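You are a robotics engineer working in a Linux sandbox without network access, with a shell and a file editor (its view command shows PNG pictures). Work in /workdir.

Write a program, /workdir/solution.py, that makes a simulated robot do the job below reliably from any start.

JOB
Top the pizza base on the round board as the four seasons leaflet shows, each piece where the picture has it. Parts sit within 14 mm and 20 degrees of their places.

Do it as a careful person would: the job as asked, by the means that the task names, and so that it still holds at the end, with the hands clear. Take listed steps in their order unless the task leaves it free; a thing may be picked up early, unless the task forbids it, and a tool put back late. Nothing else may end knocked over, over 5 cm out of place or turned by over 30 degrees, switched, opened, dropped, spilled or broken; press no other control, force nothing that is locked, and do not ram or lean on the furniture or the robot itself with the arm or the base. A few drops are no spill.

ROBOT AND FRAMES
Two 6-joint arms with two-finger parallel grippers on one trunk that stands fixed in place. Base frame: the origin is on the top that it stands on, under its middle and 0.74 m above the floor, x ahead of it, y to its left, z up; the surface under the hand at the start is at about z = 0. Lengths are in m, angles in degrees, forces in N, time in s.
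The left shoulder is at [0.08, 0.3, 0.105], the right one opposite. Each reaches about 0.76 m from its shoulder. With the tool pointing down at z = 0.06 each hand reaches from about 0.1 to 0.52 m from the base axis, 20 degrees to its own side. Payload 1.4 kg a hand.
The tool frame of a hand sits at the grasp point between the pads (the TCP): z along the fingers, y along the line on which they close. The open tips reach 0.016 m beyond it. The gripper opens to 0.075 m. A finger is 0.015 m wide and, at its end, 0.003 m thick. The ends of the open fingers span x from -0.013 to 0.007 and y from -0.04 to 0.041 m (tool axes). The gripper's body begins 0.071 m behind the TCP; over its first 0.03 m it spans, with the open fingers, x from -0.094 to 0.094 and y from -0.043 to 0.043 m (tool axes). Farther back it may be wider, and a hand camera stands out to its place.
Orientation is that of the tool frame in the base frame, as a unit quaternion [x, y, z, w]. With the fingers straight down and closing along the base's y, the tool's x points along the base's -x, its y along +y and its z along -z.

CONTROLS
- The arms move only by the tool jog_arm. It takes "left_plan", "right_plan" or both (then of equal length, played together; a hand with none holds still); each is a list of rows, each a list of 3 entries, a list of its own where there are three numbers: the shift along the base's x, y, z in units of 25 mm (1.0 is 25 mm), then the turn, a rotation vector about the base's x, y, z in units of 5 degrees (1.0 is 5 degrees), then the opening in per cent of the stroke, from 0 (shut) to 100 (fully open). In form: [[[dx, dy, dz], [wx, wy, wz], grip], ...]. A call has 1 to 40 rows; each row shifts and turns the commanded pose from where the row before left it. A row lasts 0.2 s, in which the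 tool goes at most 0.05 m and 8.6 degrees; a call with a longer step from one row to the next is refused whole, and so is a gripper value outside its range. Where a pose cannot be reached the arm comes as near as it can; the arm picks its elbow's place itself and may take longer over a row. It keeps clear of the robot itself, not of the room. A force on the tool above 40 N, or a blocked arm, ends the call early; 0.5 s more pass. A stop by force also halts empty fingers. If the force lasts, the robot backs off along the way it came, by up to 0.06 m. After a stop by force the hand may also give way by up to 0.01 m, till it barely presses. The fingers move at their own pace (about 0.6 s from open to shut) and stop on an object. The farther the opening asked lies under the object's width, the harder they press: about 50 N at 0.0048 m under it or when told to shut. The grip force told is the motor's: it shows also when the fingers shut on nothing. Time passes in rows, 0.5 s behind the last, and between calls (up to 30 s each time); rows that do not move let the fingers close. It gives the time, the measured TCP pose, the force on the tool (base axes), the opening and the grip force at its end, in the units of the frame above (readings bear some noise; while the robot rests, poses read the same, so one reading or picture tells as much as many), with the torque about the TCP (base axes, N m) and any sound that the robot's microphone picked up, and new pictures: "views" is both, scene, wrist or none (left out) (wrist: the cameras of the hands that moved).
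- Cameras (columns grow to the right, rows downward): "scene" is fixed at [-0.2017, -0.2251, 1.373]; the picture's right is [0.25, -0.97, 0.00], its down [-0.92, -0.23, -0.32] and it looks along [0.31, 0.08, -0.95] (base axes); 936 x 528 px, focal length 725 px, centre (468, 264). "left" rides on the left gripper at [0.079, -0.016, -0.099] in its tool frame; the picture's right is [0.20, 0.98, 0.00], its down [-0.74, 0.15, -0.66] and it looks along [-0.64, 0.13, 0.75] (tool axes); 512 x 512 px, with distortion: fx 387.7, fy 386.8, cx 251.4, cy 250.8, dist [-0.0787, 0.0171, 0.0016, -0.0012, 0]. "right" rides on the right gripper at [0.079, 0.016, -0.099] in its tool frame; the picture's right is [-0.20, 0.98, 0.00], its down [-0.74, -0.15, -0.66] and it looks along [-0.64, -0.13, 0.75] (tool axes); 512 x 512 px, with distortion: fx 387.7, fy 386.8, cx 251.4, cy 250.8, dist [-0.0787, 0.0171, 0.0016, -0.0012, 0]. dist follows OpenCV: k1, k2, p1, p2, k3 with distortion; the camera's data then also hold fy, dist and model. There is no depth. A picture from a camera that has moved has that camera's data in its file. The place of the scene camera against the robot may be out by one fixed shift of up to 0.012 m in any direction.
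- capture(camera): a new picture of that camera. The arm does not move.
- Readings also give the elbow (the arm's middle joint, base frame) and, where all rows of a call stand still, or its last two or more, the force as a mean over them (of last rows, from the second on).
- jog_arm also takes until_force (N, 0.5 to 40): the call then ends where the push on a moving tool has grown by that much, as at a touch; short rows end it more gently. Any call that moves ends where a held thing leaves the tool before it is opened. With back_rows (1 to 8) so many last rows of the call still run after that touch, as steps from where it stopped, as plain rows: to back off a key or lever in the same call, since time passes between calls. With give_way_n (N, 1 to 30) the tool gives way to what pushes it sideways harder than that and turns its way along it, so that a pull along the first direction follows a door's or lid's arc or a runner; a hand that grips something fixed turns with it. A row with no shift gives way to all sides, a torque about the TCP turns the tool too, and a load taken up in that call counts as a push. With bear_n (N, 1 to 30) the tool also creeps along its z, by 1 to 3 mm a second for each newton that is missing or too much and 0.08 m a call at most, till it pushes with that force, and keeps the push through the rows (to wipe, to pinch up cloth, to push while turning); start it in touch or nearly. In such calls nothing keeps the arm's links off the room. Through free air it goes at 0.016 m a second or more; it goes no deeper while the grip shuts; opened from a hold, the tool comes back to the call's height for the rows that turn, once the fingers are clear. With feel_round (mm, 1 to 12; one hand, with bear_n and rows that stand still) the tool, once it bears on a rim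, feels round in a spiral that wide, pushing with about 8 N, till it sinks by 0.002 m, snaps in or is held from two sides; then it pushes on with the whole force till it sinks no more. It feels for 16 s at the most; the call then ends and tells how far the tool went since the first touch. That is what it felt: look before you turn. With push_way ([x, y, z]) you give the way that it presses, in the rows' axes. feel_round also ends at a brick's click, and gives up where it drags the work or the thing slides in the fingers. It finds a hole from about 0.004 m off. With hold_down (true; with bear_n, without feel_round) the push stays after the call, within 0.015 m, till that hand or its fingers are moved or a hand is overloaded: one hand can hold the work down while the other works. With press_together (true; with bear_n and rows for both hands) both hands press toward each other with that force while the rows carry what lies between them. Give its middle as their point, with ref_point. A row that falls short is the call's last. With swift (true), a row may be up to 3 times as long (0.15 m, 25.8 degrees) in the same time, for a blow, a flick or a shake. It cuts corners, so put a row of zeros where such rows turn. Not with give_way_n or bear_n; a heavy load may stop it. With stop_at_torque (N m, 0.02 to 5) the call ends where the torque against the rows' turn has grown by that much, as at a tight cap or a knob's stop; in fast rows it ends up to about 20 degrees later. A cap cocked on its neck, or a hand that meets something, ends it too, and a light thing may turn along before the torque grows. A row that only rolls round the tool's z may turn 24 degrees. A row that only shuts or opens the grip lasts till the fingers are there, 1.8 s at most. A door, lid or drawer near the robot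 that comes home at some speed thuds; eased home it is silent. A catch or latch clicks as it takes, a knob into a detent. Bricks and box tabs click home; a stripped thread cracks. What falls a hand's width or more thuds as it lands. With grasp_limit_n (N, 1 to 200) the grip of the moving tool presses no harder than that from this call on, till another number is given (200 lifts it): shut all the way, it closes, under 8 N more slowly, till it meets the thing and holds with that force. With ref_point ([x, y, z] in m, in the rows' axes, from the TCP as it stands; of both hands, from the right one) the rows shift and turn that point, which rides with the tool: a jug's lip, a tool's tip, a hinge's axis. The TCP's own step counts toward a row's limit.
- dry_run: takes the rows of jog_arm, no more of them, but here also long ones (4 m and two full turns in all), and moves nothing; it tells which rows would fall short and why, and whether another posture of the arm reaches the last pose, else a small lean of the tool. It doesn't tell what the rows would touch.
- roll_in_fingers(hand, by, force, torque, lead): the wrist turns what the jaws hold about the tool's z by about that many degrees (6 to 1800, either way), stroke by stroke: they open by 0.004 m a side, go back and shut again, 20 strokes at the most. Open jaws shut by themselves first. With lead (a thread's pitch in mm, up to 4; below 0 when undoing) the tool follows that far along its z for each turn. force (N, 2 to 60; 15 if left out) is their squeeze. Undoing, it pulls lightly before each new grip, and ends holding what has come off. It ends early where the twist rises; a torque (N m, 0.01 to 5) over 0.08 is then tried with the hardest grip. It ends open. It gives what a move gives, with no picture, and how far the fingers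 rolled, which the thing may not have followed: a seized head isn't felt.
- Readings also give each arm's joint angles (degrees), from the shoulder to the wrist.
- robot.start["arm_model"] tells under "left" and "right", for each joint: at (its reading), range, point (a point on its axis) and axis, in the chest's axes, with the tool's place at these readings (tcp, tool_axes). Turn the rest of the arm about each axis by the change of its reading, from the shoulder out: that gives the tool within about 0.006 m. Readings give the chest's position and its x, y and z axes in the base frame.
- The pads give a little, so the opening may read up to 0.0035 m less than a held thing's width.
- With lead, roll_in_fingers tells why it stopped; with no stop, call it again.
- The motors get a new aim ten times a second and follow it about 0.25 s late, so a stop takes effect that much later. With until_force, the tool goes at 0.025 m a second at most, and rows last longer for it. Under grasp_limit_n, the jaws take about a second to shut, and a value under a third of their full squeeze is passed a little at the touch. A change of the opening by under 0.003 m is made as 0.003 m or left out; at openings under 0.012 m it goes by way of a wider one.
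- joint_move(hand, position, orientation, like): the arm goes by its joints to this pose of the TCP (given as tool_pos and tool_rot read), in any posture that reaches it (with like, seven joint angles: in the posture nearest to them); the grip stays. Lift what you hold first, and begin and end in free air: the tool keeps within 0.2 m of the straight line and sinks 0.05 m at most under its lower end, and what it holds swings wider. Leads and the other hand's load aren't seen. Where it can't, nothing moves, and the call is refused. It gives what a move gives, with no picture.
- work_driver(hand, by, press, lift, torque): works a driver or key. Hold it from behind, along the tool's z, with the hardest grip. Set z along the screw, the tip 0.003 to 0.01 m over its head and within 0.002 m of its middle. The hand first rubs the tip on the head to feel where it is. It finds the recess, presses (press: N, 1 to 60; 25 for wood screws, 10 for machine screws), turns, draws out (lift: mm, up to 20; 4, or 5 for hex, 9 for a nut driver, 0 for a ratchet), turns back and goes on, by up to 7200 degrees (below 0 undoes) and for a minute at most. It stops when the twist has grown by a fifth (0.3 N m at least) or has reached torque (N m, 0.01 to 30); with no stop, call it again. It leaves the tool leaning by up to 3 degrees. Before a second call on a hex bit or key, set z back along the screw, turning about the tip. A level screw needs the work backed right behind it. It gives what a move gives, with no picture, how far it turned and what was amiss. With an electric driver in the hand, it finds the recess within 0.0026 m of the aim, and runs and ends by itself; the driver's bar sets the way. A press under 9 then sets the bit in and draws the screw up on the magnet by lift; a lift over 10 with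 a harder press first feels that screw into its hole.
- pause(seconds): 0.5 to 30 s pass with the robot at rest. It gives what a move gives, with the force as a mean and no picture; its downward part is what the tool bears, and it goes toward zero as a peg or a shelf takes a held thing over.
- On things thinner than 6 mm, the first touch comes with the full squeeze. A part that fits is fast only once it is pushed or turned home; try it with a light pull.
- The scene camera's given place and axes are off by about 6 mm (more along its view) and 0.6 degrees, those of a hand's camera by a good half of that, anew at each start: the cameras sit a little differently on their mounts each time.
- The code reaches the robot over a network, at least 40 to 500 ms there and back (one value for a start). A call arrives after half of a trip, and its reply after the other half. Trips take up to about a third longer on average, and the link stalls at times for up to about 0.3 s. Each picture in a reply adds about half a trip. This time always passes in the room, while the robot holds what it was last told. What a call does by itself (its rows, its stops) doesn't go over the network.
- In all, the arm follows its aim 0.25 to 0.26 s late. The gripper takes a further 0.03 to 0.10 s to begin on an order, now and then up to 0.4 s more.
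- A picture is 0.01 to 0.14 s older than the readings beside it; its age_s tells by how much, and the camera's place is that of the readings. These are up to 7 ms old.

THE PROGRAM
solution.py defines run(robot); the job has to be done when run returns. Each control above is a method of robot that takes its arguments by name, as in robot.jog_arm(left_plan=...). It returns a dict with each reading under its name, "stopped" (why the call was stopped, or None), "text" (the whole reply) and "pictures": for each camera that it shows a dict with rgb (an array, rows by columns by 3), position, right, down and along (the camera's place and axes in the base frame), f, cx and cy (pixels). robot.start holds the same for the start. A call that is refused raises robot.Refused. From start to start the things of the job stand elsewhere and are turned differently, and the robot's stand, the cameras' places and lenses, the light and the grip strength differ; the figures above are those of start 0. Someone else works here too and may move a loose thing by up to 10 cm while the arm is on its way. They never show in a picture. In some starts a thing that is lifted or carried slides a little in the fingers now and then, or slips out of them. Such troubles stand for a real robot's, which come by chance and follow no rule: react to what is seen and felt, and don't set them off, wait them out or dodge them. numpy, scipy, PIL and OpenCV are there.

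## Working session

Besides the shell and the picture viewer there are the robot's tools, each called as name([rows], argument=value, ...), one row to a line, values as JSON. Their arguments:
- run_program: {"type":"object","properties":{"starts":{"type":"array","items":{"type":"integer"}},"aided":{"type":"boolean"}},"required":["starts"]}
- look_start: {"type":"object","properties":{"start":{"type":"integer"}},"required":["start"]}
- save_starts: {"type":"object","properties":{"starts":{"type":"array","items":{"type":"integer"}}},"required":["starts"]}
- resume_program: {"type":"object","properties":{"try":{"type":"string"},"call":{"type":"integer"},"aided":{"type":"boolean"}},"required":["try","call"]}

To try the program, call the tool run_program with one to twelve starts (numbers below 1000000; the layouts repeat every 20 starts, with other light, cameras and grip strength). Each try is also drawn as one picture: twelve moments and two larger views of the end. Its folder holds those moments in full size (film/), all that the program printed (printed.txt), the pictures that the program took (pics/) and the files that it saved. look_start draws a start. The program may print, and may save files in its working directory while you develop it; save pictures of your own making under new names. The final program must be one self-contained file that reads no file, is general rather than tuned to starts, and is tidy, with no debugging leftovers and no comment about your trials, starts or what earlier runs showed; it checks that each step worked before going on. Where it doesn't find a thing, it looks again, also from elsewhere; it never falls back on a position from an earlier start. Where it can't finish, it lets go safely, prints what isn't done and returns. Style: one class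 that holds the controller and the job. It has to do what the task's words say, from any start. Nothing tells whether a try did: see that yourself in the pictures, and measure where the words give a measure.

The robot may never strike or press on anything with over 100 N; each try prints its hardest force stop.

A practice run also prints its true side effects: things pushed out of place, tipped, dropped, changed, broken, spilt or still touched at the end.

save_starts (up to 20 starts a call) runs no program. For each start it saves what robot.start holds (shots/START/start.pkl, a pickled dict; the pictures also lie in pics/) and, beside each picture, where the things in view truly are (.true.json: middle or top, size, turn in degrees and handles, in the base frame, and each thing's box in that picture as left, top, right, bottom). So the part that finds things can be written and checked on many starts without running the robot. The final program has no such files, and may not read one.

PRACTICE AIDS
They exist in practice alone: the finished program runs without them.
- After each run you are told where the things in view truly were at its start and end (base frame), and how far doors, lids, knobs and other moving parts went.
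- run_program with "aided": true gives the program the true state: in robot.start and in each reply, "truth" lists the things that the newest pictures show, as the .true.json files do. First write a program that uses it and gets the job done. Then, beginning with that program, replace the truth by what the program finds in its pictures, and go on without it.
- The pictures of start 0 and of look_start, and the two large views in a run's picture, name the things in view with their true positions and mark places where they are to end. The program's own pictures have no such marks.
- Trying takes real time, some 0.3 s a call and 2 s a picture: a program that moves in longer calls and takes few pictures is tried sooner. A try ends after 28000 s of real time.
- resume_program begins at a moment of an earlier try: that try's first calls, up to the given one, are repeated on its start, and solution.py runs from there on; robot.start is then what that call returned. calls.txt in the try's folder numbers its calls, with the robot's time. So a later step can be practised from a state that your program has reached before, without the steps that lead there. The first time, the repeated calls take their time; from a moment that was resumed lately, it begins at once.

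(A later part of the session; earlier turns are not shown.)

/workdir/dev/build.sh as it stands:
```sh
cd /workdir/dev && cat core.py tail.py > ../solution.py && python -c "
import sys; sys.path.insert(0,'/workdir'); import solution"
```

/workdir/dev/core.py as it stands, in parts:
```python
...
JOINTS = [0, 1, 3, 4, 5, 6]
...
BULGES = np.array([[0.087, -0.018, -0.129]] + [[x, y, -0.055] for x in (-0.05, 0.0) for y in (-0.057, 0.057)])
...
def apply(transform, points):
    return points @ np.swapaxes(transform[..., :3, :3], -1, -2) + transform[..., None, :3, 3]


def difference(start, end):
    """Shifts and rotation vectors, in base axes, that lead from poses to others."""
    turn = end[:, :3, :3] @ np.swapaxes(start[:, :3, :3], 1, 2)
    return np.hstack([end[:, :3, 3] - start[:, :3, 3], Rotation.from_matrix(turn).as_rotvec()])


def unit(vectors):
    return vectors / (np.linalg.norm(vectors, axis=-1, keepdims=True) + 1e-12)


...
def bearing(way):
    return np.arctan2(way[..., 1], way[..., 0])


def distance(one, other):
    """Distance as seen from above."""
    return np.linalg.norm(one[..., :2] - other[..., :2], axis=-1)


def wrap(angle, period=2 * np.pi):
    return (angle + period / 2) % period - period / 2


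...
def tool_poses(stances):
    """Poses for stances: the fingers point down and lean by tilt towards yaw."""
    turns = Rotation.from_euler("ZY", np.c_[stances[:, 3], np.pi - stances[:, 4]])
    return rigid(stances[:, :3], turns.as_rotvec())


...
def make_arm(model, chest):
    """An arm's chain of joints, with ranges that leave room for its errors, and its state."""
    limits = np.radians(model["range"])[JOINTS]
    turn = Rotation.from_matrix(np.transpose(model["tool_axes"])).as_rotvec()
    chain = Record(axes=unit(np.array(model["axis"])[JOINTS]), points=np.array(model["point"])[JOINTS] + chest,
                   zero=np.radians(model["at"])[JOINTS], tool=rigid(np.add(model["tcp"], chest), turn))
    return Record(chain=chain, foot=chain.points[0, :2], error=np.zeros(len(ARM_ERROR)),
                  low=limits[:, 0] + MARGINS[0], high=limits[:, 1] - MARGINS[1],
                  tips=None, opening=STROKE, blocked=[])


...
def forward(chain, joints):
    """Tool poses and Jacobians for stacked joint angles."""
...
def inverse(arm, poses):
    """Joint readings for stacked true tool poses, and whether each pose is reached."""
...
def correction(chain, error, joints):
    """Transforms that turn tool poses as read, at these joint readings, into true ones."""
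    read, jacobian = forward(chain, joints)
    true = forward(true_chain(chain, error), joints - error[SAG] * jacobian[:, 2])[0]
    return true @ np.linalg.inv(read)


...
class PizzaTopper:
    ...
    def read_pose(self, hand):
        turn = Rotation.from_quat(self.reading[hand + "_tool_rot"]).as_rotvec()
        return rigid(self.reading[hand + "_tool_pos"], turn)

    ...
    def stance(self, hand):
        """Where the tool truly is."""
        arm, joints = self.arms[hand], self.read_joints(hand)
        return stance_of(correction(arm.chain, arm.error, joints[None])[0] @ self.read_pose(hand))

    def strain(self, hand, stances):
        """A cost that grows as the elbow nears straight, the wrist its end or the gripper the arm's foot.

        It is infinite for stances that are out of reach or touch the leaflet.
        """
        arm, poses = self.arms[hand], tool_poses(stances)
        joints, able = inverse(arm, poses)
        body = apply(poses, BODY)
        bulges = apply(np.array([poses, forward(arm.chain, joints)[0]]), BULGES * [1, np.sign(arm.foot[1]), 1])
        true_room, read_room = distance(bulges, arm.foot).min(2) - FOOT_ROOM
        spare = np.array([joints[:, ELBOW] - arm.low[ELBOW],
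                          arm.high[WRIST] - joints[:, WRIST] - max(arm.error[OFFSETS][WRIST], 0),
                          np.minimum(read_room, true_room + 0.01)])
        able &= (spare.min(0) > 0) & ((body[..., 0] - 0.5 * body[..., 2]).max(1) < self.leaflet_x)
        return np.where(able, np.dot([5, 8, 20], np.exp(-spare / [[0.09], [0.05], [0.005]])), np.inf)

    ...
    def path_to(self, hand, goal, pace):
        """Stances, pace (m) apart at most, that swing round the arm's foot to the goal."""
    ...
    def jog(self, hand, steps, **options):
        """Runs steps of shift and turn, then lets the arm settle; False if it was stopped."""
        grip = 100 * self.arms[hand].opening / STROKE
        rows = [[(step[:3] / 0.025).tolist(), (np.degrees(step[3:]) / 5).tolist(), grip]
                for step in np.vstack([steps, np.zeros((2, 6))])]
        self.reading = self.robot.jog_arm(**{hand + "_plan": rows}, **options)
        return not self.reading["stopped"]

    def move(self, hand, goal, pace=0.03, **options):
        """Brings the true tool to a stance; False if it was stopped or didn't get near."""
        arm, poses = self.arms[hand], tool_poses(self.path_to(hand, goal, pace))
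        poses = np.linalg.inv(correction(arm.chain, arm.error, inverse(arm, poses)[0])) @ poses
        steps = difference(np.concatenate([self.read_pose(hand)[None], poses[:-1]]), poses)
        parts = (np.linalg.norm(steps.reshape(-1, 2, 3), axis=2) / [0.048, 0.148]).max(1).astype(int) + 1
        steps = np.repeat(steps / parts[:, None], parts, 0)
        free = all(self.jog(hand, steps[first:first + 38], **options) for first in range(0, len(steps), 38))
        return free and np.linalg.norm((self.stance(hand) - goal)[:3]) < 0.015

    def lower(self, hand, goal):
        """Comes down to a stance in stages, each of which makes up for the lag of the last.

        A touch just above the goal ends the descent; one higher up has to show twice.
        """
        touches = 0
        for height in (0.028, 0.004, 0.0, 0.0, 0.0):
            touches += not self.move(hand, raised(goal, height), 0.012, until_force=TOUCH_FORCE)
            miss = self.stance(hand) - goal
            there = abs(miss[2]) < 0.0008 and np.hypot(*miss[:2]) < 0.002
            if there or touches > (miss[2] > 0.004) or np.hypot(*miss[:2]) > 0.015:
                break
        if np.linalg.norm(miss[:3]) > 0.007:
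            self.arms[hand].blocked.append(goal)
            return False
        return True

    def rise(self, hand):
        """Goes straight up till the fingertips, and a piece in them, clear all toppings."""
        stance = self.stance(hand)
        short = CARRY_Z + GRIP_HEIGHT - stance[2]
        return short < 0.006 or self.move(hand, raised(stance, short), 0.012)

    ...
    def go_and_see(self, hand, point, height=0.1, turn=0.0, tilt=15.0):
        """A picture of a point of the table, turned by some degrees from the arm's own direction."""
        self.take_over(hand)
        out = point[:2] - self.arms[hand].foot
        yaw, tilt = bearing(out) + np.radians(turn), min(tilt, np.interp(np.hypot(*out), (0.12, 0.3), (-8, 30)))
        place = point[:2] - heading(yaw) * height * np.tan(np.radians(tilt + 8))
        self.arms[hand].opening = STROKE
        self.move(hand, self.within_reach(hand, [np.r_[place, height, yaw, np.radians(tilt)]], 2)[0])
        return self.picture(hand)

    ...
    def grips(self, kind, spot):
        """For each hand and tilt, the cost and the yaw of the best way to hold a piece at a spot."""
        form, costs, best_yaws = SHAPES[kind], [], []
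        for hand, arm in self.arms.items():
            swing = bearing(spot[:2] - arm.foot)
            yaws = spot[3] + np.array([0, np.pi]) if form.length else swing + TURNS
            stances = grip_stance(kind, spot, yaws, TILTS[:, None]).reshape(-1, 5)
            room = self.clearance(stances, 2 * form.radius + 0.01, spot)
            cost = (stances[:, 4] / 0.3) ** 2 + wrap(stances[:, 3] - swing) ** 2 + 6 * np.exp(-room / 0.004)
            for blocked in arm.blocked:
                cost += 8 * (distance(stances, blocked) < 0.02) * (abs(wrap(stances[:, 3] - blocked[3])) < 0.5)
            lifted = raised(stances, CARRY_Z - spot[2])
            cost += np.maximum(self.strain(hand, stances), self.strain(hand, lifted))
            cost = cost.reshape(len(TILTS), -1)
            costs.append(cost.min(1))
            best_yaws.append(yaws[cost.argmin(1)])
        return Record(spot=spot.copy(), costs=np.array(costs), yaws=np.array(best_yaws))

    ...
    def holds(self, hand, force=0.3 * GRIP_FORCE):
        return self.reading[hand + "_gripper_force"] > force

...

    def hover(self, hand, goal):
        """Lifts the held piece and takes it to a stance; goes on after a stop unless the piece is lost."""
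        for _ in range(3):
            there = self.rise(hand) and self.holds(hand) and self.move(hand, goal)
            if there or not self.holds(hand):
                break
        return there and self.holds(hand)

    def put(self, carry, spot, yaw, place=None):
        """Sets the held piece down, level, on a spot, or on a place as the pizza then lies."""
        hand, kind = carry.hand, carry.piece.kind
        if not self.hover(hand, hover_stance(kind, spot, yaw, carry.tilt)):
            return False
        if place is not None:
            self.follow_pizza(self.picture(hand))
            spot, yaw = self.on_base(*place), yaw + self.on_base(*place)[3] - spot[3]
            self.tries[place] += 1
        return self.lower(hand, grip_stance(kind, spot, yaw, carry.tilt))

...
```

```bash
cd /workdir/dev; python - <<'E'
s=open('core.py').read()
old=s[s.index('    def move(self, hand, goal, pace=0.03, **options):'):s.index('    def lower(self, hand, goal):')]
new='''    def follow(self, hand, path, **options):
        """Leads the true tool through stances; False if it was stopped."""
        arm, poses = self.arms[hand], tool_poses(path)
        poses = np.linalg.inv(correction(arm.chain, arm.error, inverse(arm, poses)[0])) @ poses
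        steps = difference(np.concatenate([self.read_pose(hand)[None], poses[:-1]]), poses)
        parts = (np.linalg.norm(steps.reshape(-1, 2, 3), axis=2) / [0.048, 0.148]).max(1).astype(int) + 1
        steps = np.repeat(steps / parts[:, None], parts, 0)
        return all(self.jog(hand, steps[first:first + 38], **options) for first in range(0, len(steps), 38))

    def move(self, hand, goal, pace=0.03, **options):
        """Brings the true tool to a stance; False if it was stopped or didn't get near.

        A stop for a lost piece is passed over as long as the fingers still press on the piece.
        """
        for _ in range(12):
            if self.follow(hand, self.path_to(hand, goal, pace), **options):
                return np.linalg.norm((self.stance(hand) - goal)[:3]) < 0.015
            if "left the tool" not in self.reading["stopped"] or not self.holds(hand):
                break
        return False

'''
s=s.replace(old,new)
old=s[s.index('    def hover(self, hand, goal):'):s.index('    def put(self, carry')]
new='''    def hover(self, hand, goal):
        """Lifts the held piece and takes it to a stance; False if it doesn't get there."""
        return self.rise(hand) and self.holds(hand) and self.move(hand, goal) and self.holds(hand)

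'''
s=s.replace(old,new)
s=s.replace('''    chain = Record(axes=unit(np.array(model["axis"])[JOINTS]), points=np.array(model["point"])[JOINTS] + chest,
''','''    chain = Record(axes=unit(np.array(model["axis"]))[JOINTS], points=np.add(model["point"], chest)[JOINTS],
''')
s=s.replace('''        bulges = apply(np.array([poses, forward(arm.chain, joints)[0]]), BULGES * [1, np.sign(arm.foot[1]), 1])
''','''        true_and_read = np.array([poses, forward(arm.chain, joints)[0]])
        bulges = apply(true_and_read, BULGES * [1, np.sign(arm.foot[1]), 1])
''')
s=s.replace('''        yaw, tilt = bearing(out) + np.radians(turn), min(tilt, np.interp(np.hypot(*out), (0.12, 0.3), (-8, 30)))
''','''        yaw = bearing(out) + np.radians(turn)
        tilt = min(tilt, np.interp(np.hypot(*out), (0.12, 0.3), (-8, 30)))
''')
s=s.replace('''                cost += 8 * (distance(stances, blocked) < 0.02) * (abs(wrap(stances[:, 3] - blocked[3])) < 0.5)
''','''                alike = abs(wrap(stances[:, 3] - blocked[3])) < 0.5
                cost += 8 * alike * (distance(stances, blocked) < 0.02)
''')
open('core.py','w').write(s)
E
awk 'length>110{print FILENAME":"FNR": "length}' core.py; diff ../tmp/core_v25.py core.py; sh build.sh; python plan.py 2>&1 | tail -22 | cut -c1-150
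```

```text
40c40,42
< TILTS = np.radians([0, 5, 10, 15, 20, 25])
---
> GRIP_HEIGHT = 0.02  # of the tool over the underside of a held piece, roughly
> # The ways to grip a round piece: tilts of the tool, and its turns from the arm's own direction.
> TILTS, TURNS = np.radians(np.arange(0, 26, 5)), np.radians(np.arange(-105, 106, 15))
145c147
<     chain = Record(axes=unit(np.array(model["axis"])[JOINTS]), points=np.array(model["point"])[JOINTS] + chest,
---
>     chain = Record(axes=unit(np.array(model["axis"]))[JOINTS], points=np.add(model["point"], chest)[JOINTS],
597,598c599,600
<         arm = self.arms[hand]
<         return stance_of(correction(arm.chain, arm.error, self.read_joints(hand)[None])[0] @ self.read_pose(hand))
---
>         arm, joints = self.arms[hand], self.read_joints(hand)
>         return stance_of(correction(arm.chain, arm.error, joints[None])[0] @ self.read_pose(hand))
608c610,611
<         bulges = apply(np.array([poses, forward(arm.chain, joints)[0]]), BULGES * [1, np.sign(arm.foot[1]), 1])
---
>         true_and_read = np.array([poses, forward(arm.chain, joints)[0]])
>         bulges = apply(true_and_read, BULGES * [1, np.sign(arm.foot[1]), 1])
651,653c654,656
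<     def move(self, hand, goal, pace=0.03, **options):
<         """Brings the true tool to a stance; False if it was stopped or didn't get near."""
<         arm, poses = self.arms[hand], tool_poses(self.path_to(hand, goal, pace))
---
>     def follow(self, hand, path, **options):
>         """Leads the true tool through stances; False if it was stopped."""
>         arm, poses = self.arms[hand], tool_poses(path)
658,659c661,673
<         free = all(self.jog(hand, steps[first:first + 38], **options) for first in range(0, len(steps), 38))
<         return free and np.linalg.norm((self.stance(hand) - goal)[:3]) < 0.015
---
>         return all(self.jog(hand, steps[first:first + 38], **options) for first in range(0, len(steps), 38))
> 
>     def move(self, hand, goal, pace=0.03, **options):
>         """Brings the true tool to a stance; False if it was stopped or didn't get near.
> 
>         A stop for a lost piece is passed over as long as the fingers still press on the piece.
>         """
>         for _ in range(12):
>             if self.follow(hand, self.path_to(hand, goal, pace), **options):
>                 return np.linalg.norm((self.stance(hand) - goal)[:3]) < 0.015
>             if "left the tool" not in self.reading["stopped"] or not self.holds(hand):
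>                 break
>         return False
681c695
<         short = CARRY_Z + 0.02 - stance[2]
---
>         short = CARRY_Z + GRIP_HEIGHT - stance[2]
725c739,740
<         yaw, tilt = bearing(out) + np.radians(turn), min(tilt, np.interp(np.hypot(*out), (0.12, 0.3), (-8, 30)))
---
>         yaw = bearing(out) + np.radians(turn)
>         tilt = min(tilt, np.interp(np.hypot(*out), (0.12, 0.3), (-8, 30)))
895c910
<             yaws = spot[3] + np.array([0, np.pi]) if form.length else swing + np.radians(np.arange(-105, 106, 15))
---
>             yaws = spot[3] + np.array([0, np.pi]) if form.length else swing + TURNS
900,901c915,918
<                 cost += 8 * (distance(stances, blocked) < 0.02) * (abs(wrap(stances[:, 3] - blocked[3])) < 0.5)
<             cost += np.maximum(self.strain(hand, stances), self.strain(hand, raised(stances, CARRY_Z - spot[2])))
---
>                 alike = abs(wrap(stances[:, 3] - blocked[3])) < 0.5
>                 cost += 8 * alike * (distance(stances, blocked) < 0.02)
>             lifted = raised(stances, CARRY_Z - spot[2])
>             cost += np.maximum(self.strain(hand, stances), self.strain(hand, lifted))
969a987
>         self.arms[hand].blocked.append(self.stance(hand))
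987c1005,1006
<         return self.lower(hand, grip_stance(kind, piece.spot, carry.take, carry.tilt)) and self.close_on(hand, form.held)
---
>         stance = grip_stance(kind, piece.spot, carry.take, carry.tilt)
>         return self.lower(hand, stance) and self.close_on(hand, form.held)
990,995c1009,1010
<         """Lifts the held piece and takes it to a stance; goes on after a stop unless the piece is lost."""
<         for _ in range(3):
<             there = self.rise(hand) and self.holds(hand) and self.move(hand, goal)
<             if there or not self.holds(hand):
<                 break
<         return there and self.holds(hand)
---
>         """Lifts the held piece and takes it to a stance; False if it doesn't get there."""
>         return self.rise(hand) and self.holds(hand) and self.move(hand, goal) and self.holds(hand)
1009c1024
<         """Opens the fingers just enough to clear what they hold, and lifts them away."""
---
>         """Sets down what the fingers hold, opens them just enough to clear it and lifts them away."""
1010a1026,1028
>             stance = self.stance(hand)
>             if stance[2] > CARRY_Z:
>                 self.lower(hand, raised(stance, self.floor(stance) + GRIP_HEIGHT - stance[2]))
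0 [ 0.34 -0.1 ] [0.34 0.21] 0 0 pepp:3/20 toma:6/25
1 [0.34 0.  ] [0.34 0.32] 0 0 
2 [ 0.34 -0.1 ] [0.34 0.21] 0 0 pepp:3/20 toma:6/25
3 [0.34 0.  ] [0.34 0.32] 0 0 
4 [0.39 0.05] [0.39 0.37] 0 0 cour:6/25
5 [ 0.34 -0.1 ] [0.34 0.21] 0 0 FAIL:pepper toma:6/25
6 [0.34 0.  ] [0.34 0.32] 0 0 
7 [ 0.34 -0.1 ] [0.34 0.21] 0 0 pepp:3/20 toma:6/25
8 [0.34 0.  ] [0.34 0.32] 0 0 
9 [ 0.34 -0.1 ] [0.34 0.21] 0 0 pepp:3/20 toma:6/25
10 [ 0.39 -0.05] [0.4  0.26] 0 0 pepp:6/25 pepp:11/25 toma:6/25
11 [ 0.34 -0.05] [0.34 0.28] 0 0 pepp:6/20 pepp:6/20
12 [ 0.34 -0.05] [0.34 0.26] 0 0 pepp:6/20 pepp:6/20
13 [ 0.39 -0.15] [0.39 0.17] 0 0 pepp:5/20 relay:pepp toma:7/25 toma:7/25 relay:toma
14 [0.39 0.  ] [0.4  0.32] 0 0 pepp:5/20 pepp:5/20 toma:4/20 cour:4/20
15 [ 0.39 -0.1 ] [0.4  0.21] 0 0 pepp:5/25 pepp:4/20 toma:3/20 toma:12/25
16 [0.39 0.  ] [0.39 0.32] 0 0 pepp:5/20 pepp:5/20 toma:4/20 cour:4/20
17 [0.34 0.  ] [0.34 0.32] 0 0 
18 [0.39 0.05] [0.39 0.4 ] 0 0 cour:6/25
19 [ 0.39 -0.15] [0.4  0.17] 0 0 pepp:5/20 relay:pepp toma:7/25 toma:7/25 relay:toma mush:3/20
```

run_program(starts=[39,40,41,42,43,44,45,46,5012,5013,5015,5010])

```text
start 39: the program ran to its end; ended at 847 s after 412 calls; force stops 0; side effects: none; picture: runs/027_start39/film.png
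truly, at the start (base frame, m): mozzarella ball middle [0.245, -0.466, 0.017], turned -97.0 degrees; yellow pepper strip middle [0.26, 0.223, 0.01], turned -90.0 degrees; yellow pepper strip middle [0.26, 0.107, 0.01], turned -90.0 degrees; yellow pepper strip middle [0.315, 0.223, 0.01], turned -90.0 degrees; yellow pepper strip middle [0.315, 0.107, 0.01], turned -90.0 degrees; tomato half middle [0.475, 0.24, 0.014], turned -90.0 degrees; tomato half middle [0.475, 0.165, 0.014], turned -90.0 degrees; tomato half middle [0.475, 0.09, 0.014], turned -90.0 degrees; courgette round middle [0.443, -0.415, 0.012], turned -97.0 degrees; courgette round middle [0.434, -0.489, 0.012], turned -97.0 degrees; courgette round middle [0.425, -0.564, 0.012], turned -97.0 degrees; mushroom cap middle [0.395, 0.24, 0.013], turned -90.0 degrees; mushroom cap middle [0.395, 0.165, 0.013], turned -90.0 degrees; mushroom cap middle [0.395, 0.09, 0.013], turned -90.0 degrees; black olive middle [0.345, -0.391, 0.015], turned -97.0 degrees; black olive middle [0.338, -0.448, 0.015], turned -97.0 degrees
truly, at the end (base frame, m): mozzarella ball middle [0.391, -0.151, 0.031], turned -31.0 degrees; yellow pepper strip middle [0.315, -0.151, 0.024], turned 0.0 degrees; yellow pepper strip middle [0.393, -0.227, 0.024], turned -90.0 degrees; yellow pepper strip middle [0.393, -0.074, 0.024], turned -90.0 degrees; yellow pepper strip middle [0.469, -0.15, 0.024], turned 180.0 degrees; tomato half middle [0.435, -0.106, 0.028], turned -129.0 degrees; tomato half middle [0.484, -0.107, 0.028], turned -157.0 degrees; tomato half middle [0.439, -0.059, 0.028], turned -152.0 degrees; courgette round middle [0.437, -0.244, 0.026], turned -131.0 degrees; courgette round middle [0.487, -0.198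, 0.026], turned -86.0 degrees; courgette round middle [0.433, -0.194, 0.026], turned -60.0 degrees; mushroom cap middle [0.299, -0.104, 0.027], turned -109.0 degrees; mushroom cap middle [0.348, -0.107, 0.027], turned -122.0 degrees; mushroom cap middle [0.347, -0.057, 0.027], turned -124.0 degrees; black olive middle [0.356, -0.229, 0.029], turned -65.0 degrees; black olive middle [0.316, -0.229, 0.029], turned -39.0 degrees
The pizza is topped.

start 40: the program ran to its end; ended at 636 s after 393 calls; force stops 0; side effects: none; picture: runs/027_start40/film.png
truly, at the start (base frame, m): mozzarella ball middle [0.199, -0.42, 0.017], turned -91.0 degrees; yellow pepper strip middle [0.21, 0.273, 0.01], turned -90.0 degrees; yellow pepper strip middle [0.21, 0.157, 0.01], turned -90.0 degrees; yellow pepper strip middle [0.265, 0.273, 0.01], turned -90.0 degrees; yellow pepper strip middle [0.265, 0.157, 0.01], turned -90.0 degrees; tomato half middle [0.425, 0.29, 0.014], turned -90.0 degrees; tomato half middle [0.425, 0.215, 0.014], turned -90.0 degrees; tomato half middle [0.425, 0.14, 0.014], turned -90.0 degrees; courgette round middle [0.39, -0.347, 0.012], turned -91.0 degrees; courgette round middle [0.389, -0.422, 0.012], turned -91.0 degrees; courgette round middle [0.388, -0.497, 0.012], turned -91.0 degrees; mushroom cap middle [0.345, 0.29, 0.013], turned -90.0 degrees; mushroom cap middle [0.345, 0.215, 0.013], turned -90.0 degrees; mushroom cap middle [0.345, 0.14, 0.013], turned -90.0 degrees; black olive middle [0.29, -0.334, 0.015], turned -91.0 degrees; black olive middle [0.29, -0.392, 0.015], turned -91.0 degrees
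truly, at the end (base frame, m): mozzarella ball middle [0.341, -0.102, 0.031], turned -17.0 degrees; yellow pepper strip middle [0.265, -0.101, 0.024], turned 0.0 degrees; yellow pepper strip middle [0.342, -0.179, 0.024], turned -89.0 degrees; yellow pepper strip middle [0.341, -0.023, 0.024], turned -89.0 degrees; yellow pepper strip middle [0.418, -0.1, 0.024], turned -179.0 degrees; tomato half middle [0.385, -0.059, 0.028], turned -136.0 degrees; tomato half middle [0.436, -0.056, 0.028], turned -89.0 degrees; tomato half middle [0.388, -0.008, 0.028], turned -154.0 degrees; courgette round middle [0.389, -0.193, 0.026], turned -124.0 degrees; courgette round middle [0.386, -0.145, 0.026], turned -30.0 degrees; courgette round middle [0.435, -0.147, 0.026], turned -82.0 degrees; mushroom cap middle [0.247, -0.055, 0.027], turned -119.0 degrees; mushroom cap middle [0.298, -0.058, 0.027], turned -130.0 degrees; mushroom cap middle [0.293, -0.007, 0.027], turned -128.0 degrees; black olive middle [0.307, -0.181, 0.029], turned -73.0 degrees; black olive middle [0.265, -0.18, 0.029], turned -41.0 degrees
The pizza is topped.

start 41: the program ran to its end; ended at 640 s after 403 calls; force stops 0; side effects: none; picture: runs/027_start41/film.png
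truly, at the start (base frame, m): mozzarella ball middle [0.202, -0.347, 0.017], turned -91.0 degrees; yellow pepper strip middle [0.21, 0.373, 0.01], turned -90.0 degrees; yellow pepper strip middle [0.21, 0.257, 0.01], turned -90.0 degrees; yellow pepper strip middle [0.265, 0.373, 0.01], turned -90.0 degrees; yellow pepper strip middle [0.265, 0.257, 0.01], turned -90.0 degrees; tomato half middle [0.425, 0.39, 0.014], turned -90.0 degrees; tomato half middle [0.425, 0.315, 0.014], turned -90.0 degrees; tomato half middle [0.425, 0.24, 0.014], turned -90.0 degrees; courgette round middle [0.394, -0.276, 0.012], turned -91.0 degrees; courgette round middle [0.392, -0.351, 0.012], turned -91.0 degrees; courgette round middle [0.391, -0.426, 0.012], turned -91.0 degrees; mushroom cap middle [0.345, 0.39, 0.013], turned -90.0 degrees; mushroom cap middle [0.345, 0.315, 0.013], turned -90.0 degrees; mushroom cap middle [0.345, 0.24, 0.013], turned -90.0 degrees; black olive middle [0.294, -0.262, 0.015], turned -91.0 degrees; black olive middle [0.293, -0.32, 0.015], turned -91.0 degrees
truly, at the end (base frame, m): mozzarella ball middle [0.342, -0.002, 0.031], turned 4.0 degrees; yellow pepper strip middle [0.342, -0.076, 0.024], turned 90.0 degrees; yellow pepper strip middle [0.267, 0.0, 0.024], turned 0.0 degrees; yellow pepper strip middle [0.419, 0.0, 0.024], turned -180.0 degrees; yellow pepper strip middle [0.341, 0.076, 0.024], turned -90.0 degrees; tomato half middle [0.384, 0.045, 0.028], turned -143.0 degrees; tomato half middle [0.437, 0.046, 0.028], turned -81.0 degrees; tomato half middle [0.387, 0.095, 0.028], turned 173.0 degrees; courgette round middle [0.389, -0.092, 0.026], turned -3.0 degrees; courgette round middle [0.384, -0.044, 0.026], turned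 -29.0 degrees; courgette round middle [0.433, -0.046, 0.026], turned -81.0 degrees; mushroom cap middle [0.298, 0.043, 0.027], turned -140.0 degrees; black olive middle [0.266, -0.078, 0.029], turned -38.0 degrees; black olive middle [0.264, -0.038, 0.029], turned 22.0 degrees; topping tray middle [0.302, -0.349, 0.007], turned -91.0 degrees; topping tray middle [0.325, 0.315, 0.007], turned -90.0 degrees
The pizza is topped.

start 42: the program ran to its end; ended at 767 s after 399 calls; force stops 0; side effects: none; picture: runs/027_start42/film.png
truly, at the start (base frame, m): mozzarella ball middle [0.202, -0.433, 0.017], turned -99.0 degrees; yellow pepper strip middle [0.21, 0.273, 0.01], turned -90.0 degrees; yellow pepper strip middle [0.21, 0.157, 0.01], turned -90.0 degrees; yellow pepper strip middle [0.265, 0.273, 0.01], turned -90.0 degrees; tomato half middle [0.425, 0.29, 0.014], turned -90.0 degrees; tomato half middle [0.425, 0.215, 0.014], turned -90.0 degrees; tomato half middle [0.425, 0.14, 0.014], turned -90.0 degrees; courgette round middle [0.401, -0.389, 0.012], turned -99.0 degrees; courgette round middle [0.389, -0.463, 0.012], turned -99.0 degrees; courgette round middle [0.378, -0.537, 0.012], turned -99.0 degrees; mushroom cap middle [0.345, 0.29, 0.013], turned -90.0 degrees; mushroom cap middle [0.345, 0.215, 0.013], turned -90.0 degrees; mushroom cap middle [0.345, 0.14, 0.013], turned -90.0 degrees; black olive middle [0.304, -0.361, 0.015], turned -99.0 degrees; black olive middle [0.295, -0.419, 0.015], turned -99.0 degrees; black olive middle [0.286, -0.476, 0.015], turned -99.0 degrees
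truly, at the end (base frame, m): mozzarella ball middle [0.341, -0.102, 0.031], turned -14.0 degrees; yellow pepper strip middle [0.266, -0.102, 0.024], turned 1.0 degrees; yellow pepper strip middle [0.343, -0.177, 0.024], turned -90.0 degrees; yellow pepper strip middle [0.341, -0.024, 0.024], turned -90.0 degrees; yellow pepper strip middle [0.417, -0.102, 0.024], turned -180.0 degrees; tomato half middle [0.435, -0.053, 0.028], turned -75.0 degrees; tomato half middle [0.387, -0.005, 0.028], turned -155.0 degrees; courgette round middle [0.388, -0.194, 0.026], turned -127.0 degrees; courgette round middle [0.384, -0.145, 0.026], turned -33.0 degrees; courgette round middle [0.434, -0.147, 0.026], turned -85.0 degrees; mushroom cap middle [0.246, -0.054, 0.027], turned -119.0 degrees; mushroom cap middle [0.299, -0.058, 0.027], turned -129.0 degrees; mushroom cap middle [0.294, -0.007, 0.027], turned -128.0 degrees; black olive middle [0.307, -0.18, 0.029], turned -74.0 degrees; black olive middle [0.264, -0.18, 0.029], turned -14.0 degrees; black olive middle [0.304, -0.139, 0.029], turned -30.0 degrees
The pizza is topped.

start 43: the program ran to its end; ended at 623 s after 377 calls; force stops 0; side effects: none; picture: runs/027_start43/film.png
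truly, at the start (base frame, m): mozzarella ball middle [0.2, -0.363, 0.017], turned -87.0 degrees; yellow pepper strip middle [0.21, 0.373, 0.01], turned -90.0 degrees; yellow pepper strip middle [0.21, 0.257, 0.01], turned -90.0 degrees; yellow pepper strip middle [0.265, 0.373, 0.01], turned -90.0 degrees; yellow pepper strip middle [0.265, 0.257, 0.01], turned -90.0 degrees; tomato half middle [0.425, 0.39, 0.014], turned -90.0 degrees; tomato half middle [0.425, 0.315, 0.014], turned -90.0 degrees; tomato half middle [0.425, 0.24, 0.014], turned -90.0 degrees; courgette round middle [0.387, -0.279, 0.012], turned -87.0 degrees; courgette round middle [0.39, -0.354, 0.012], turned -87.0 degrees; courgette round middle [0.393, -0.429, 0.012], turned -87.0 degrees; mushroom cap middle [0.345, 0.39, 0.013], turned -90.0 degrees; mushroom cap middle [0.345, 0.315, 0.013], turned -90.0 degrees; mushroom cap middle [0.345, 0.24, 0.013], turned -90.0 degrees; black olive middle [0.286, -0.272, 0.015], turned -87.0 degrees; black olive middle [0.289, -0.33, 0.015], turned -87.0 degrees
truly, at the end (base frame, m): mozzarella ball middle [0.342, 0.0, 0.031], turned 13.0 degrees; yellow pepper strip middle [0.342, -0.076, 0.024], turned 90.0 degrees; yellow pepper strip middle [0.267, 0.0, 0.024], turned 0.0 degrees; yellow pepper strip middle [0.418, 0.0, 0.024], turned 180.0 degrees; yellow pepper strip middle [0.342, 0.076, 0.024], turned -90.0 degrees; tomato half middle [0.384, 0.042, 0.028], turned -143.0 degrees; tomato half middle [0.435, 0.047, 0.028], turned -81.0 degrees; tomato half middle [0.388, 0.092, 0.028], turned -173.0 degrees; courgette round middle [0.387, -0.091, 0.026], turned 16.0 degrees; courgette round middle [0.386, -0.04, 0.026], turned -25.0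 degrees; courgette round middle [0.433, -0.044, 0.026], turned -77.0 degrees; mushroom cap middle [0.299, 0.043, 0.027], turned -139.0 degrees; mushroom cap middle [0.296, 0.093, 0.027], turned -134.0 degrees; topping tray middle [0.3, -0.358, 0.007], turned -87.0 degrees; topping tray middle [0.325, 0.315, 0.007], turned -90.0 degrees; teal t-shirt middle [0.196, 0.604, 0.032], its own corners (two of the hem, then the upper outer ends) [[0.111, 0.59, 0.002], [0.188, 0.608, 0.001], [0.244, 0.506, 0.001], [0.139, 0.678, 0.001]], the middle of its top edge [0.286, 0.576, 0.002], 21% lying open
The pizza is topped.

start 44: the program ran to its end; ended at 699 s after 396 calls; force stops 0; side effects: none; picture: runs/027_start44/film.png
truly, at the start (base frame, m): mozzarella ball middle [0.25, -0.323, 0.017], turned -76.0 degrees; yellow pepper strip middle [0.256, 0.423, 0.01], turned -89.0 degrees; yellow pepper strip middle [0.258, 0.307, 0.01], turned -89.0 degrees; yellow pepper strip middle [0.311, 0.424, 0.01], turned -89.0 degrees; yellow pepper strip middle [0.313, 0.308, 0.01], turned -89.0 degrees; tomato half middle [0.47, 0.444, 0.014], turned -89.0 degrees; tomato half middle [0.472, 0.369, 0.014], turned -89.0 degrees; tomato half middle [0.473, 0.294, 0.014], turned -89.0 degrees; courgette round middle [0.416, -0.203, 0.012], turned -76.0 degrees; courgette round middle [0.434, -0.276, 0.012], turned -76.0 degrees; courgette round middle [0.453, -0.348, 0.012], turned -76.0 degrees; mushroom cap middle [0.39, 0.443, 0.013], turned -89.0 degrees; mushroom cap middle [0.392, 0.368, 0.013], turned -89.0 degrees; mushroom cap middle [0.393, 0.293, 0.013], turned -89.0 degrees; black olive middle [0.316, -0.216, 0.015], turned -76.0 degrees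; black olive middle [0.33, -0.272, 0.015], turned -76.0 degrees
truly, at the end (base frame, m): mozzarella ball middle [0.391, 0.05, 0.031], turned -7.0 degrees; yellow pepper strip middle [0.393, -0.024, 0.024], turned 90.0 degrees; yellow pepper strip middle [0.315, 0.05, 0.024], turned 180.0 degrees; yellow pepper strip middle [0.466, 0.052, 0.024], turned -180.0 degrees; yellow pepper strip middle [0.391, 0.126, 0.024], turned -90.0 degrees; tomato half middle [0.434, 0.094, 0.028], turned -152.0 degrees; tomato half middle [0.483, 0.095, 0.028], turned -79.0 degrees; tomato half middle [0.438, 0.142, 0.028], turned -46.0 degrees; courgette round middle [0.438, -0.039, 0.026], turned 4.0 degrees; courgette round middle [0.434, 0.009, 0.026], turned -40.0 degrees; courgette round middle [0.487, 0.005, 0.026], turned -63.0 degrees; mushroom cap middle [0.297, 0.097, 0.027], turned -137.0 degrees; mushroom cap middle [0.348, 0.095, 0.027], turned -136.0 degrees; mushroom cap middle [0.344, 0.143, 0.027], turned -146.0 degrees; black olive middle [0.315, -0.028, 0.029], turned -62.0 degrees; black olive middle [0.357, -0.028, 0.029], turned -23.0 degrees
The pizza is topped.

start 45: the program ran to its end; ended at 702 s after 451 calls; force stops 0; side effects: none; picture: runs/027_start45/film.png
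truly, at the start (base frame, m): mozzarella ball middle [0.214, -0.426, 0.017], turned -92.0 degrees; yellow pepper strip middle [0.21, 0.273, 0.01], turned -90.0 degrees; yellow pepper strip middle [0.21, 0.157, 0.01], turned -90.0 degrees; yellow pepper strip middle [0.265, 0.273, 0.01], turned -90.0 degrees; yellow pepper strip middle [0.265, 0.157, 0.01], turned -90.0 degrees; tomato half middle [0.425, 0.29, 0.014], turned -90.0 degrees; tomato half middle [0.425, 0.215, 0.014], turned -90.0 degrees; tomato half middle [0.425, 0.14, 0.014], turned -90.0 degrees; courgette round middle [0.406, -0.356, 0.012], turned -92.0 degrees; courgette round middle [0.404, -0.431, 0.012], turned -92.0 degrees; courgette round middle [0.402, -0.506, 0.012], turned -92.0 degrees; mushroom cap middle [0.345, 0.29, 0.013], turned -90.0 degrees; mushroom cap middle [0.345, 0.215, 0.013], turned -90.0 degrees; mushroom cap middle [0.345, 0.14, 0.013], turned -90.0 degrees; black olive middle [0.304, -0.399, 0.015], turned -92.0 degrees; black olive middle [0.303, -0.457, 0.015], turned -92.0 degrees
truly, at the end (base frame, m): mozzarella ball middle [0.343, -0.103, 0.031], turned -22.0 degrees; yellow pepper strip middle [0.266, -0.103, 0.024], turned 0.0 degrees; yellow pepper strip middle [0.342, -0.18, 0.024], turned -90.0 degrees; yellow pepper strip middle [0.344, -0.025, 0.024], turned -90.0 degrees; yellow pepper strip middle [0.417, -0.103, 0.024], turned 180.0 degrees; tomato half middle [0.388, -0.061, 0.028], turned -136.0 degrees; tomato half middle [0.437, -0.058, 0.028], turned -89.0 degrees; tomato half middle [0.388, -0.011, 0.028], turned -169.0 degrees; courgette round middle [0.391, -0.196, 0.026], turned -124.0 degrees; courgette round middle [0.436, -0.148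, 0.026], turned -81.0 degrees; courgette round middle [0.385, -0.145, 0.026], turned -21.0 degrees; mushroom cap middle [0.25, -0.054, 0.027], turned -117.0 degrees; mushroom cap middle [0.3, -0.059, 0.027], turned -115.0 degrees; mushroom cap middle [0.297, -0.009, 0.027], turned -127.0 degrees; black olive middle [0.309, -0.181, 0.029], turned -73.0 degrees; black olive middle [0.265, -0.18, 0.029], turned -27.0 degrees
The pizza is topped.

start 46: the program ran to its end; ended at 759 s after 396 calls; force stops 0; side effects: none; picture: runs/027_start46/film.png
truly, at the start (base frame, m): mozzarella ball middle [0.205, -0.326, 0.017], turned -93.0 degrees; yellow pepper strip middle [0.21, 0.373, 0.01], turned -90.0 degrees; yellow pepper strip middle [0.21, 0.257, 0.01], turned -90.0 degrees; yellow pepper strip middle [0.265, 0.373, 0.01], turned -90.0 degrees; yellow pepper strip middle [0.265, 0.257, 0.01], turned -90.0 degrees; tomato half middle [0.425, 0.39, 0.014], turned -90.0 degrees; tomato half middle [0.425, 0.315, 0.014], turned -90.0 degrees; tomato half middle [0.425, 0.24, 0.014], turned -90.0 degrees; courgette round middle [0.399, -0.26, 0.012], turned -93.0 degrees; courgette round middle [0.395, -0.335, 0.012], turned -93.0 degrees; courgette round middle [0.391, -0.41, 0.012], turned -93.0 degrees; mushroom cap middle [0.345, 0.39, 0.013], turned -90.0 degrees; mushroom cap middle [0.345, 0.315, 0.013], turned -90.0 degrees; mushroom cap middle [0.345, 0.24, 0.013], turned -90.0 degrees; black olive middle [0.299, -0.243, 0.015], turned -93.0 degrees; black olive middle [0.296, -0.301, 0.015], turned -93.0 degrees
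truly, at the end (base frame, m): mozzarella ball middle [0.341, 0.0, 0.031], turned -3.0 degrees; yellow pepper strip middle [0.341, -0.076, 0.024], turned 90.0 degrees; yellow pepper strip middle [0.266, 0.0, 0.024], turned 0.0 degrees; yellow pepper strip middle [0.418, -0.001, 0.024], turned 180.0 degrees; yellow pepper strip middle [0.342, 0.078, 0.024], turned -90.0 degrees; tomato half middle [0.382, 0.044, 0.028], turned -145.0 degrees; tomato half middle [0.433, 0.045, 0.028], turned -84.0 degrees; tomato half middle [0.388, 0.093, 0.028], turned 172.0 degrees; courgette round middle [0.386, -0.094, 0.026], turned -7.0 degrees; courgette round middle [0.435, -0.048, 0.026], turned -96.0 degrees; courgette round middle [0.383, -0.043, 0.026], turned -36.0 degrees; mushroom cap middle [0.248, 0.047, 0.027], turned -149.0 degrees; mushroom cap middle [0.299, 0.044, 0.027], turned -147.0 degrees; mushroom cap middle [0.295, 0.095, 0.027], turned -135.0 degrees; black olive middle [0.306, -0.079, 0.029], turned -48.0 degrees; black olive middle [0.264, -0.078, 0.029], turned -43.0 degrees
The pizza is topped.

start 5012: the program ran to its end; ended at 733 s after 429 calls; force stops 0; side effects: none; picture: runs/027_start5012/film.png
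truly, at the start (base frame, m): mozzarella ball middle [0.22, -0.412, 0.017], turned -89.0 degrees; yellow pepper strip middle [0.21, 0.323, 0.01], turned -90.0 degrees; yellow pepper strip middle [0.265, 0.323, 0.01], turned -90.0 degrees; yellow pepper strip middle [0.265, 0.207, 0.01], turned -90.0 degrees; tomato half middle [0.425, 0.34, 0.014], turned -90.0 degrees; tomato half middle [0.425, 0.265, 0.014], turned -90.0 degrees; tomato half middle [0.425, 0.19, 0.014], turned -90.0 degrees; courgette round middle [0.409, -0.334, 0.012], turned -89.0 degrees; courgette round middle [0.41, -0.409, 0.012], turned -89.0 degrees; courgette round middle [0.412, -0.484, 0.012], turned -89.0 degrees; mushroom cap middle [0.345, 0.34, 0.013], turned -90.0 degrees; mushroom cap middle [0.345, 0.265, 0.013], turned -90.0 degrees; mushroom cap middle [0.345, 0.19, 0.013], turned -90.0 degrees; black olive middle [0.309, -0.324, 0.015], turned -89.0 degrees; black olive middle [0.31, -0.382, 0.015], turned -89.0 degrees; black olive middle [0.311, -0.44, 0.015], turned -89.0 degrees
truly, at the end (base frame, m): mozzarella ball middle [0.342, -0.052, 0.031], turned -12.0 degrees; yellow pepper strip middle [0.343, -0.127, 0.024], turned 91.0 degrees; yellow pepper strip middle [0.269, -0.053, 0.024], turned 1.0 degrees; yellow pepper strip middle [0.419, -0.05, 0.024], turned -179.0 degrees; yellow pepper strip middle [0.34, 0.025, 0.024], turned -89.0 degrees; tomato half middle [0.385, -0.01, 0.028], turned -140.0 degrees; tomato half middle [0.433, -0.005, 0.028], turned -78.0 degrees; tomato half middle [0.387, 0.042, 0.028], turned -172.0 degrees; courgette round middle [0.409, -0.334, 0.012], turned -89.0 degrees; courgette round middle [0.41, -0.409, 0.012], turned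 -89.0 degrees; courgette round middle [0.412, -0.484, 0.012], turned -89.0 degrees; mushroom cap middle [0.345, 0.34, 0.013], turned -90.0 degrees; mushroom cap middle [0.345, 0.265, 0.013], turned -90.0 degrees; mushroom cap middle [0.345, 0.19, 0.013], turned -90.0 degrees; black olive middle [0.309, -0.324, 0.015], turned -89.0 degrees; black olive middle [0.31, -0.382, 0.015], turned -89.0 degrees
Stopped: no way was found to lay all of the courgette
Not done: courgette, mushroom, olive

start 5013: the program ran to its end; ended at 965 s after 566 calls; force stops 0; side effects: none; picture: runs/027_start5013/film.png
truly, at the start (base frame, m): mozzarella ball middle [0.246, -0.534, 0.017], turned -76.0 degrees; yellow pepper strip middle [0.259, 0.231, 0.01], turned -91.0 degrees; yellow pepper strip middle [0.257, 0.115, 0.01], turned -91.0 degrees; yellow pepper strip middle [0.314, 0.231, 0.01], turned -91.0 degrees; yellow pepper strip middle [0.312, 0.115, 0.01], turned -91.0 degrees; tomato half middle [0.474, 0.246, 0.014], turned -91.0 degrees; tomato half middle [0.473, 0.171, 0.014], turned -91.0 degrees; tomato half middle [0.472, 0.096, 0.014], turned -91.0 degrees; courgette round middle [0.412, -0.415, 0.012], turned -76.0 degrees; courgette round middle [0.43, -0.488, 0.012], turned -76.0 degrees; courgette round middle [0.448, -0.561, 0.012], turned -76.0 degrees; mushroom cap middle [0.394, 0.247, 0.013], turned -91.0 degrees; mushroom cap middle [0.393, 0.172, 0.013], turned -91.0 degrees; mushroom cap middle [0.392, 0.097, 0.013], turned -91.0 degrees; black olive middle [0.312, -0.428, 0.015], turned -76.0 degrees; black olive middle [0.326, -0.484, 0.015], turned -76.0 degrees
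truly, at the end (base frame, m): mozzarella ball middle [0.394, -0.151, 0.031], turned 1.0 degrees; yellow pepper strip middle [0.393, -0.226, 0.024], turned -90.0 degrees; yellow pepper strip middle [0.318, -0.152, 0.024], turned 180.0 degrees; yellow pepper strip middle [0.393, -0.075, 0.024], turned -90.0 degrees; yellow pepper strip middle [0.469, -0.151, 0.024], turned 179.0 degrees; tomato half middle [0.434, -0.109, 0.028], turned -131.0 degrees; tomato half middle [0.484, -0.106, 0.028], turned -157.0 degrees; tomato half middle [0.439, -0.058, 0.028], turned -152.0 degrees; courgette round middle [0.439, -0.242, 0.025], turned -109.0 degrees; courgette round middle [0.434, -0.191, 0.025], turned -48.0 degrees; courgette round middle [0.485, -0.195, 0.025], turned -57.0 degrees; mushroom cap middle [0.298, -0.104, 0.027], turned -111.0 degrees; mushroom cap middle [0.348, -0.106, 0.027], turned -125.0 degrees; mushroom cap middle [0.345, -0.056, 0.027], turned -125.0 degrees; black olive middle [0.316, -0.228, 0.028], turned -1.0 degrees; black olive middle [0.359, -0.229, 0.028], turned -29.0 degrees
The pizza is topped.

start 5015: the program ran to its end; ended at 688 s after 410 calls; force stops 0; side effects: none; picture: runs/027_start5015/film.png
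truly, at the start (base frame, m): mozzarella ball middle [0.259, -0.449, 0.017], turned -86.0 degrees; yellow pepper strip middle [0.26, 0.273, 0.01], turned -90.0 degrees; yellow pepper strip middle [0.26, 0.157, 0.01], turned -90.0 degrees; yellow pepper strip middle [0.315, 0.273, 0.01], turned -90.0 degrees; yellow pepper strip middle [0.315, 0.157, 0.01], turned -90.0 degrees; tomato half middle [0.475, 0.29, 0.014], turned -90.0 degrees; tomato half middle [0.475, 0.215, 0.014], turned -90.0 degrees; tomato half middle [0.475, 0.14, 0.014], turned -90.0 degrees; courgette round middle [0.444, -0.363, 0.012], turned -86.0 degrees; courgette round middle [0.449, -0.437, 0.012], turned -86.0 degrees; courgette round middle [0.453, -0.512, 0.012], turned -86.0 degrees; mushroom cap middle [0.395, 0.29, 0.013], turned -90.0 degrees; mushroom cap middle [0.395, 0.215, 0.013], turned -90.0 degrees; mushroom cap middle [0.395, 0.14, 0.013], turned -90.0 degrees; black olive middle [0.343, -0.357, 0.015], turned -86.0 degrees; black olive middle [0.347, -0.415, 0.015], turned -86.0 degrees
truly, at the end (base frame, m): mozzarella ball middle [0.392, -0.1, 0.031], turned -19.0 degrees; yellow pepper strip middle [0.315, -0.1, 0.024], turned 0.0 degrees; yellow pepper strip middle [0.392, -0.177, 0.024], turned -90.0 degrees; yellow pepper strip middle [0.393, -0.024, 0.024], turned -89.0 degrees; yellow pepper strip middle [0.466, -0.101, 0.024], turned 180.0 degrees; tomato half middle [0.435, -0.058, 0.028], turned -132.0 degrees; tomato half middle [0.484, -0.055, 0.028], turned -149.0 degrees; tomato half middle [0.438, -0.008, 0.028], turned -153.0 degrees; courgette round middle [0.439, -0.193, 0.026], turned -123.0 degrees; courgette round middle [0.435, -0.141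, 0.026], turned -29.0 degrees; courgette round middle [0.486, -0.146, 0.026], turned -68.0 degrees; mushroom cap middle [0.299, -0.056, 0.027], turned -114.0 degrees; mushroom cap middle [0.351, -0.059, 0.027], turned -126.0 degrees; mushroom cap middle [0.346, -0.008, 0.027], turned -127.0 degrees; black olive middle [0.357, -0.178, 0.029], turned -68.0 degrees; black olive middle [0.315, -0.178, 0.029], turned -26.0 degrees
The pizza is topped.

start 5010: the program ran to its end; ended at 708 s after 416 calls; force stops 0; side effects: none; picture: runs/027_start5010/film.png
truly, at the start (base frame, m): mozzarella ball middle [0.232, -0.393, 0.017], turned -84.0 degrees; yellow pepper strip middle [0.26, 0.323, 0.01], turned -90.0 degrees; yellow pepper strip middle [0.26, 0.207, 0.01], turned -90.0 degrees; yellow pepper strip middle [0.315, 0.323, 0.01], turned -90.0 degrees; yellow pepper strip middle [0.315, 0.207, 0.01], turned -90.0 degrees; tomato half middle [0.475, 0.34, 0.014], turned -90.0 degrees; tomato half middle [0.475, 0.265, 0.014], turned -90.0 degrees; tomato half middle [0.475, 0.19, 0.014], turned -90.0 degrees; courgette round middle [0.413, -0.299, 0.012], turned -84.0 degrees; courgette round middle [0.421, -0.374, 0.012], turned -84.0 degrees; courgette round middle [0.428, -0.448, 0.012], turned -84.0 degrees; mushroom cap middle [0.395, 0.34, 0.013], turned -90.0 degrees; mushroom cap middle [0.395, 0.265, 0.013], turned -90.0 degrees; mushroom cap middle [0.395, 0.19, 0.013], turned -90.0 degrees; black olive middle [0.313, -0.297, 0.015], turned -84.0 degrees; black olive middle [0.318, -0.355, 0.015], turned -84.0 degrees
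truly, at the end (base frame, m): mozzarella ball middle [0.391, -0.052, 0.031], turned -18.0 degrees; yellow pepper strip middle [0.318, -0.052, 0.024], turned -180.0 degrees; yellow pepper strip middle [0.464, -0.053, 0.024], turned 180.0 degrees; yellow pepper strip middle [0.392, -0.128, 0.024], turned 91.0 degrees; yellow pepper strip middle [0.391, 0.025, 0.024], turned -89.0 degrees; tomato half middle [0.434, -0.009, 0.028], turned -135.0 degrees; tomato half middle [0.485, -0.005, 0.028], turned -91.0 degrees; tomato half middle [0.438, 0.042, 0.028], turned -169.0 degrees; courgette round middle [0.44, -0.146, 0.026], turned -137.0 degrees; courgette round middle [0.436, -0.094, 0.026], turned -29.0 degrees; courgette round middle [0.486, -0.098, 0.026], turned -81.0 degrees; mushroom cap middle [0.299, -0.005, 0.027], turned -136.0 degrees; mushroom cap middle [0.349, -0.008, 0.027], turned -130.0 degrees; black olive middle [0.357, -0.13, 0.029], turned -69.0 degrees; black olive middle [0.315, -0.129, 0.029], turned -24.0 degrees; black olive middle [0.313, -0.088, 0.029], turned -36.0 degrees
The pizza is topped.
```

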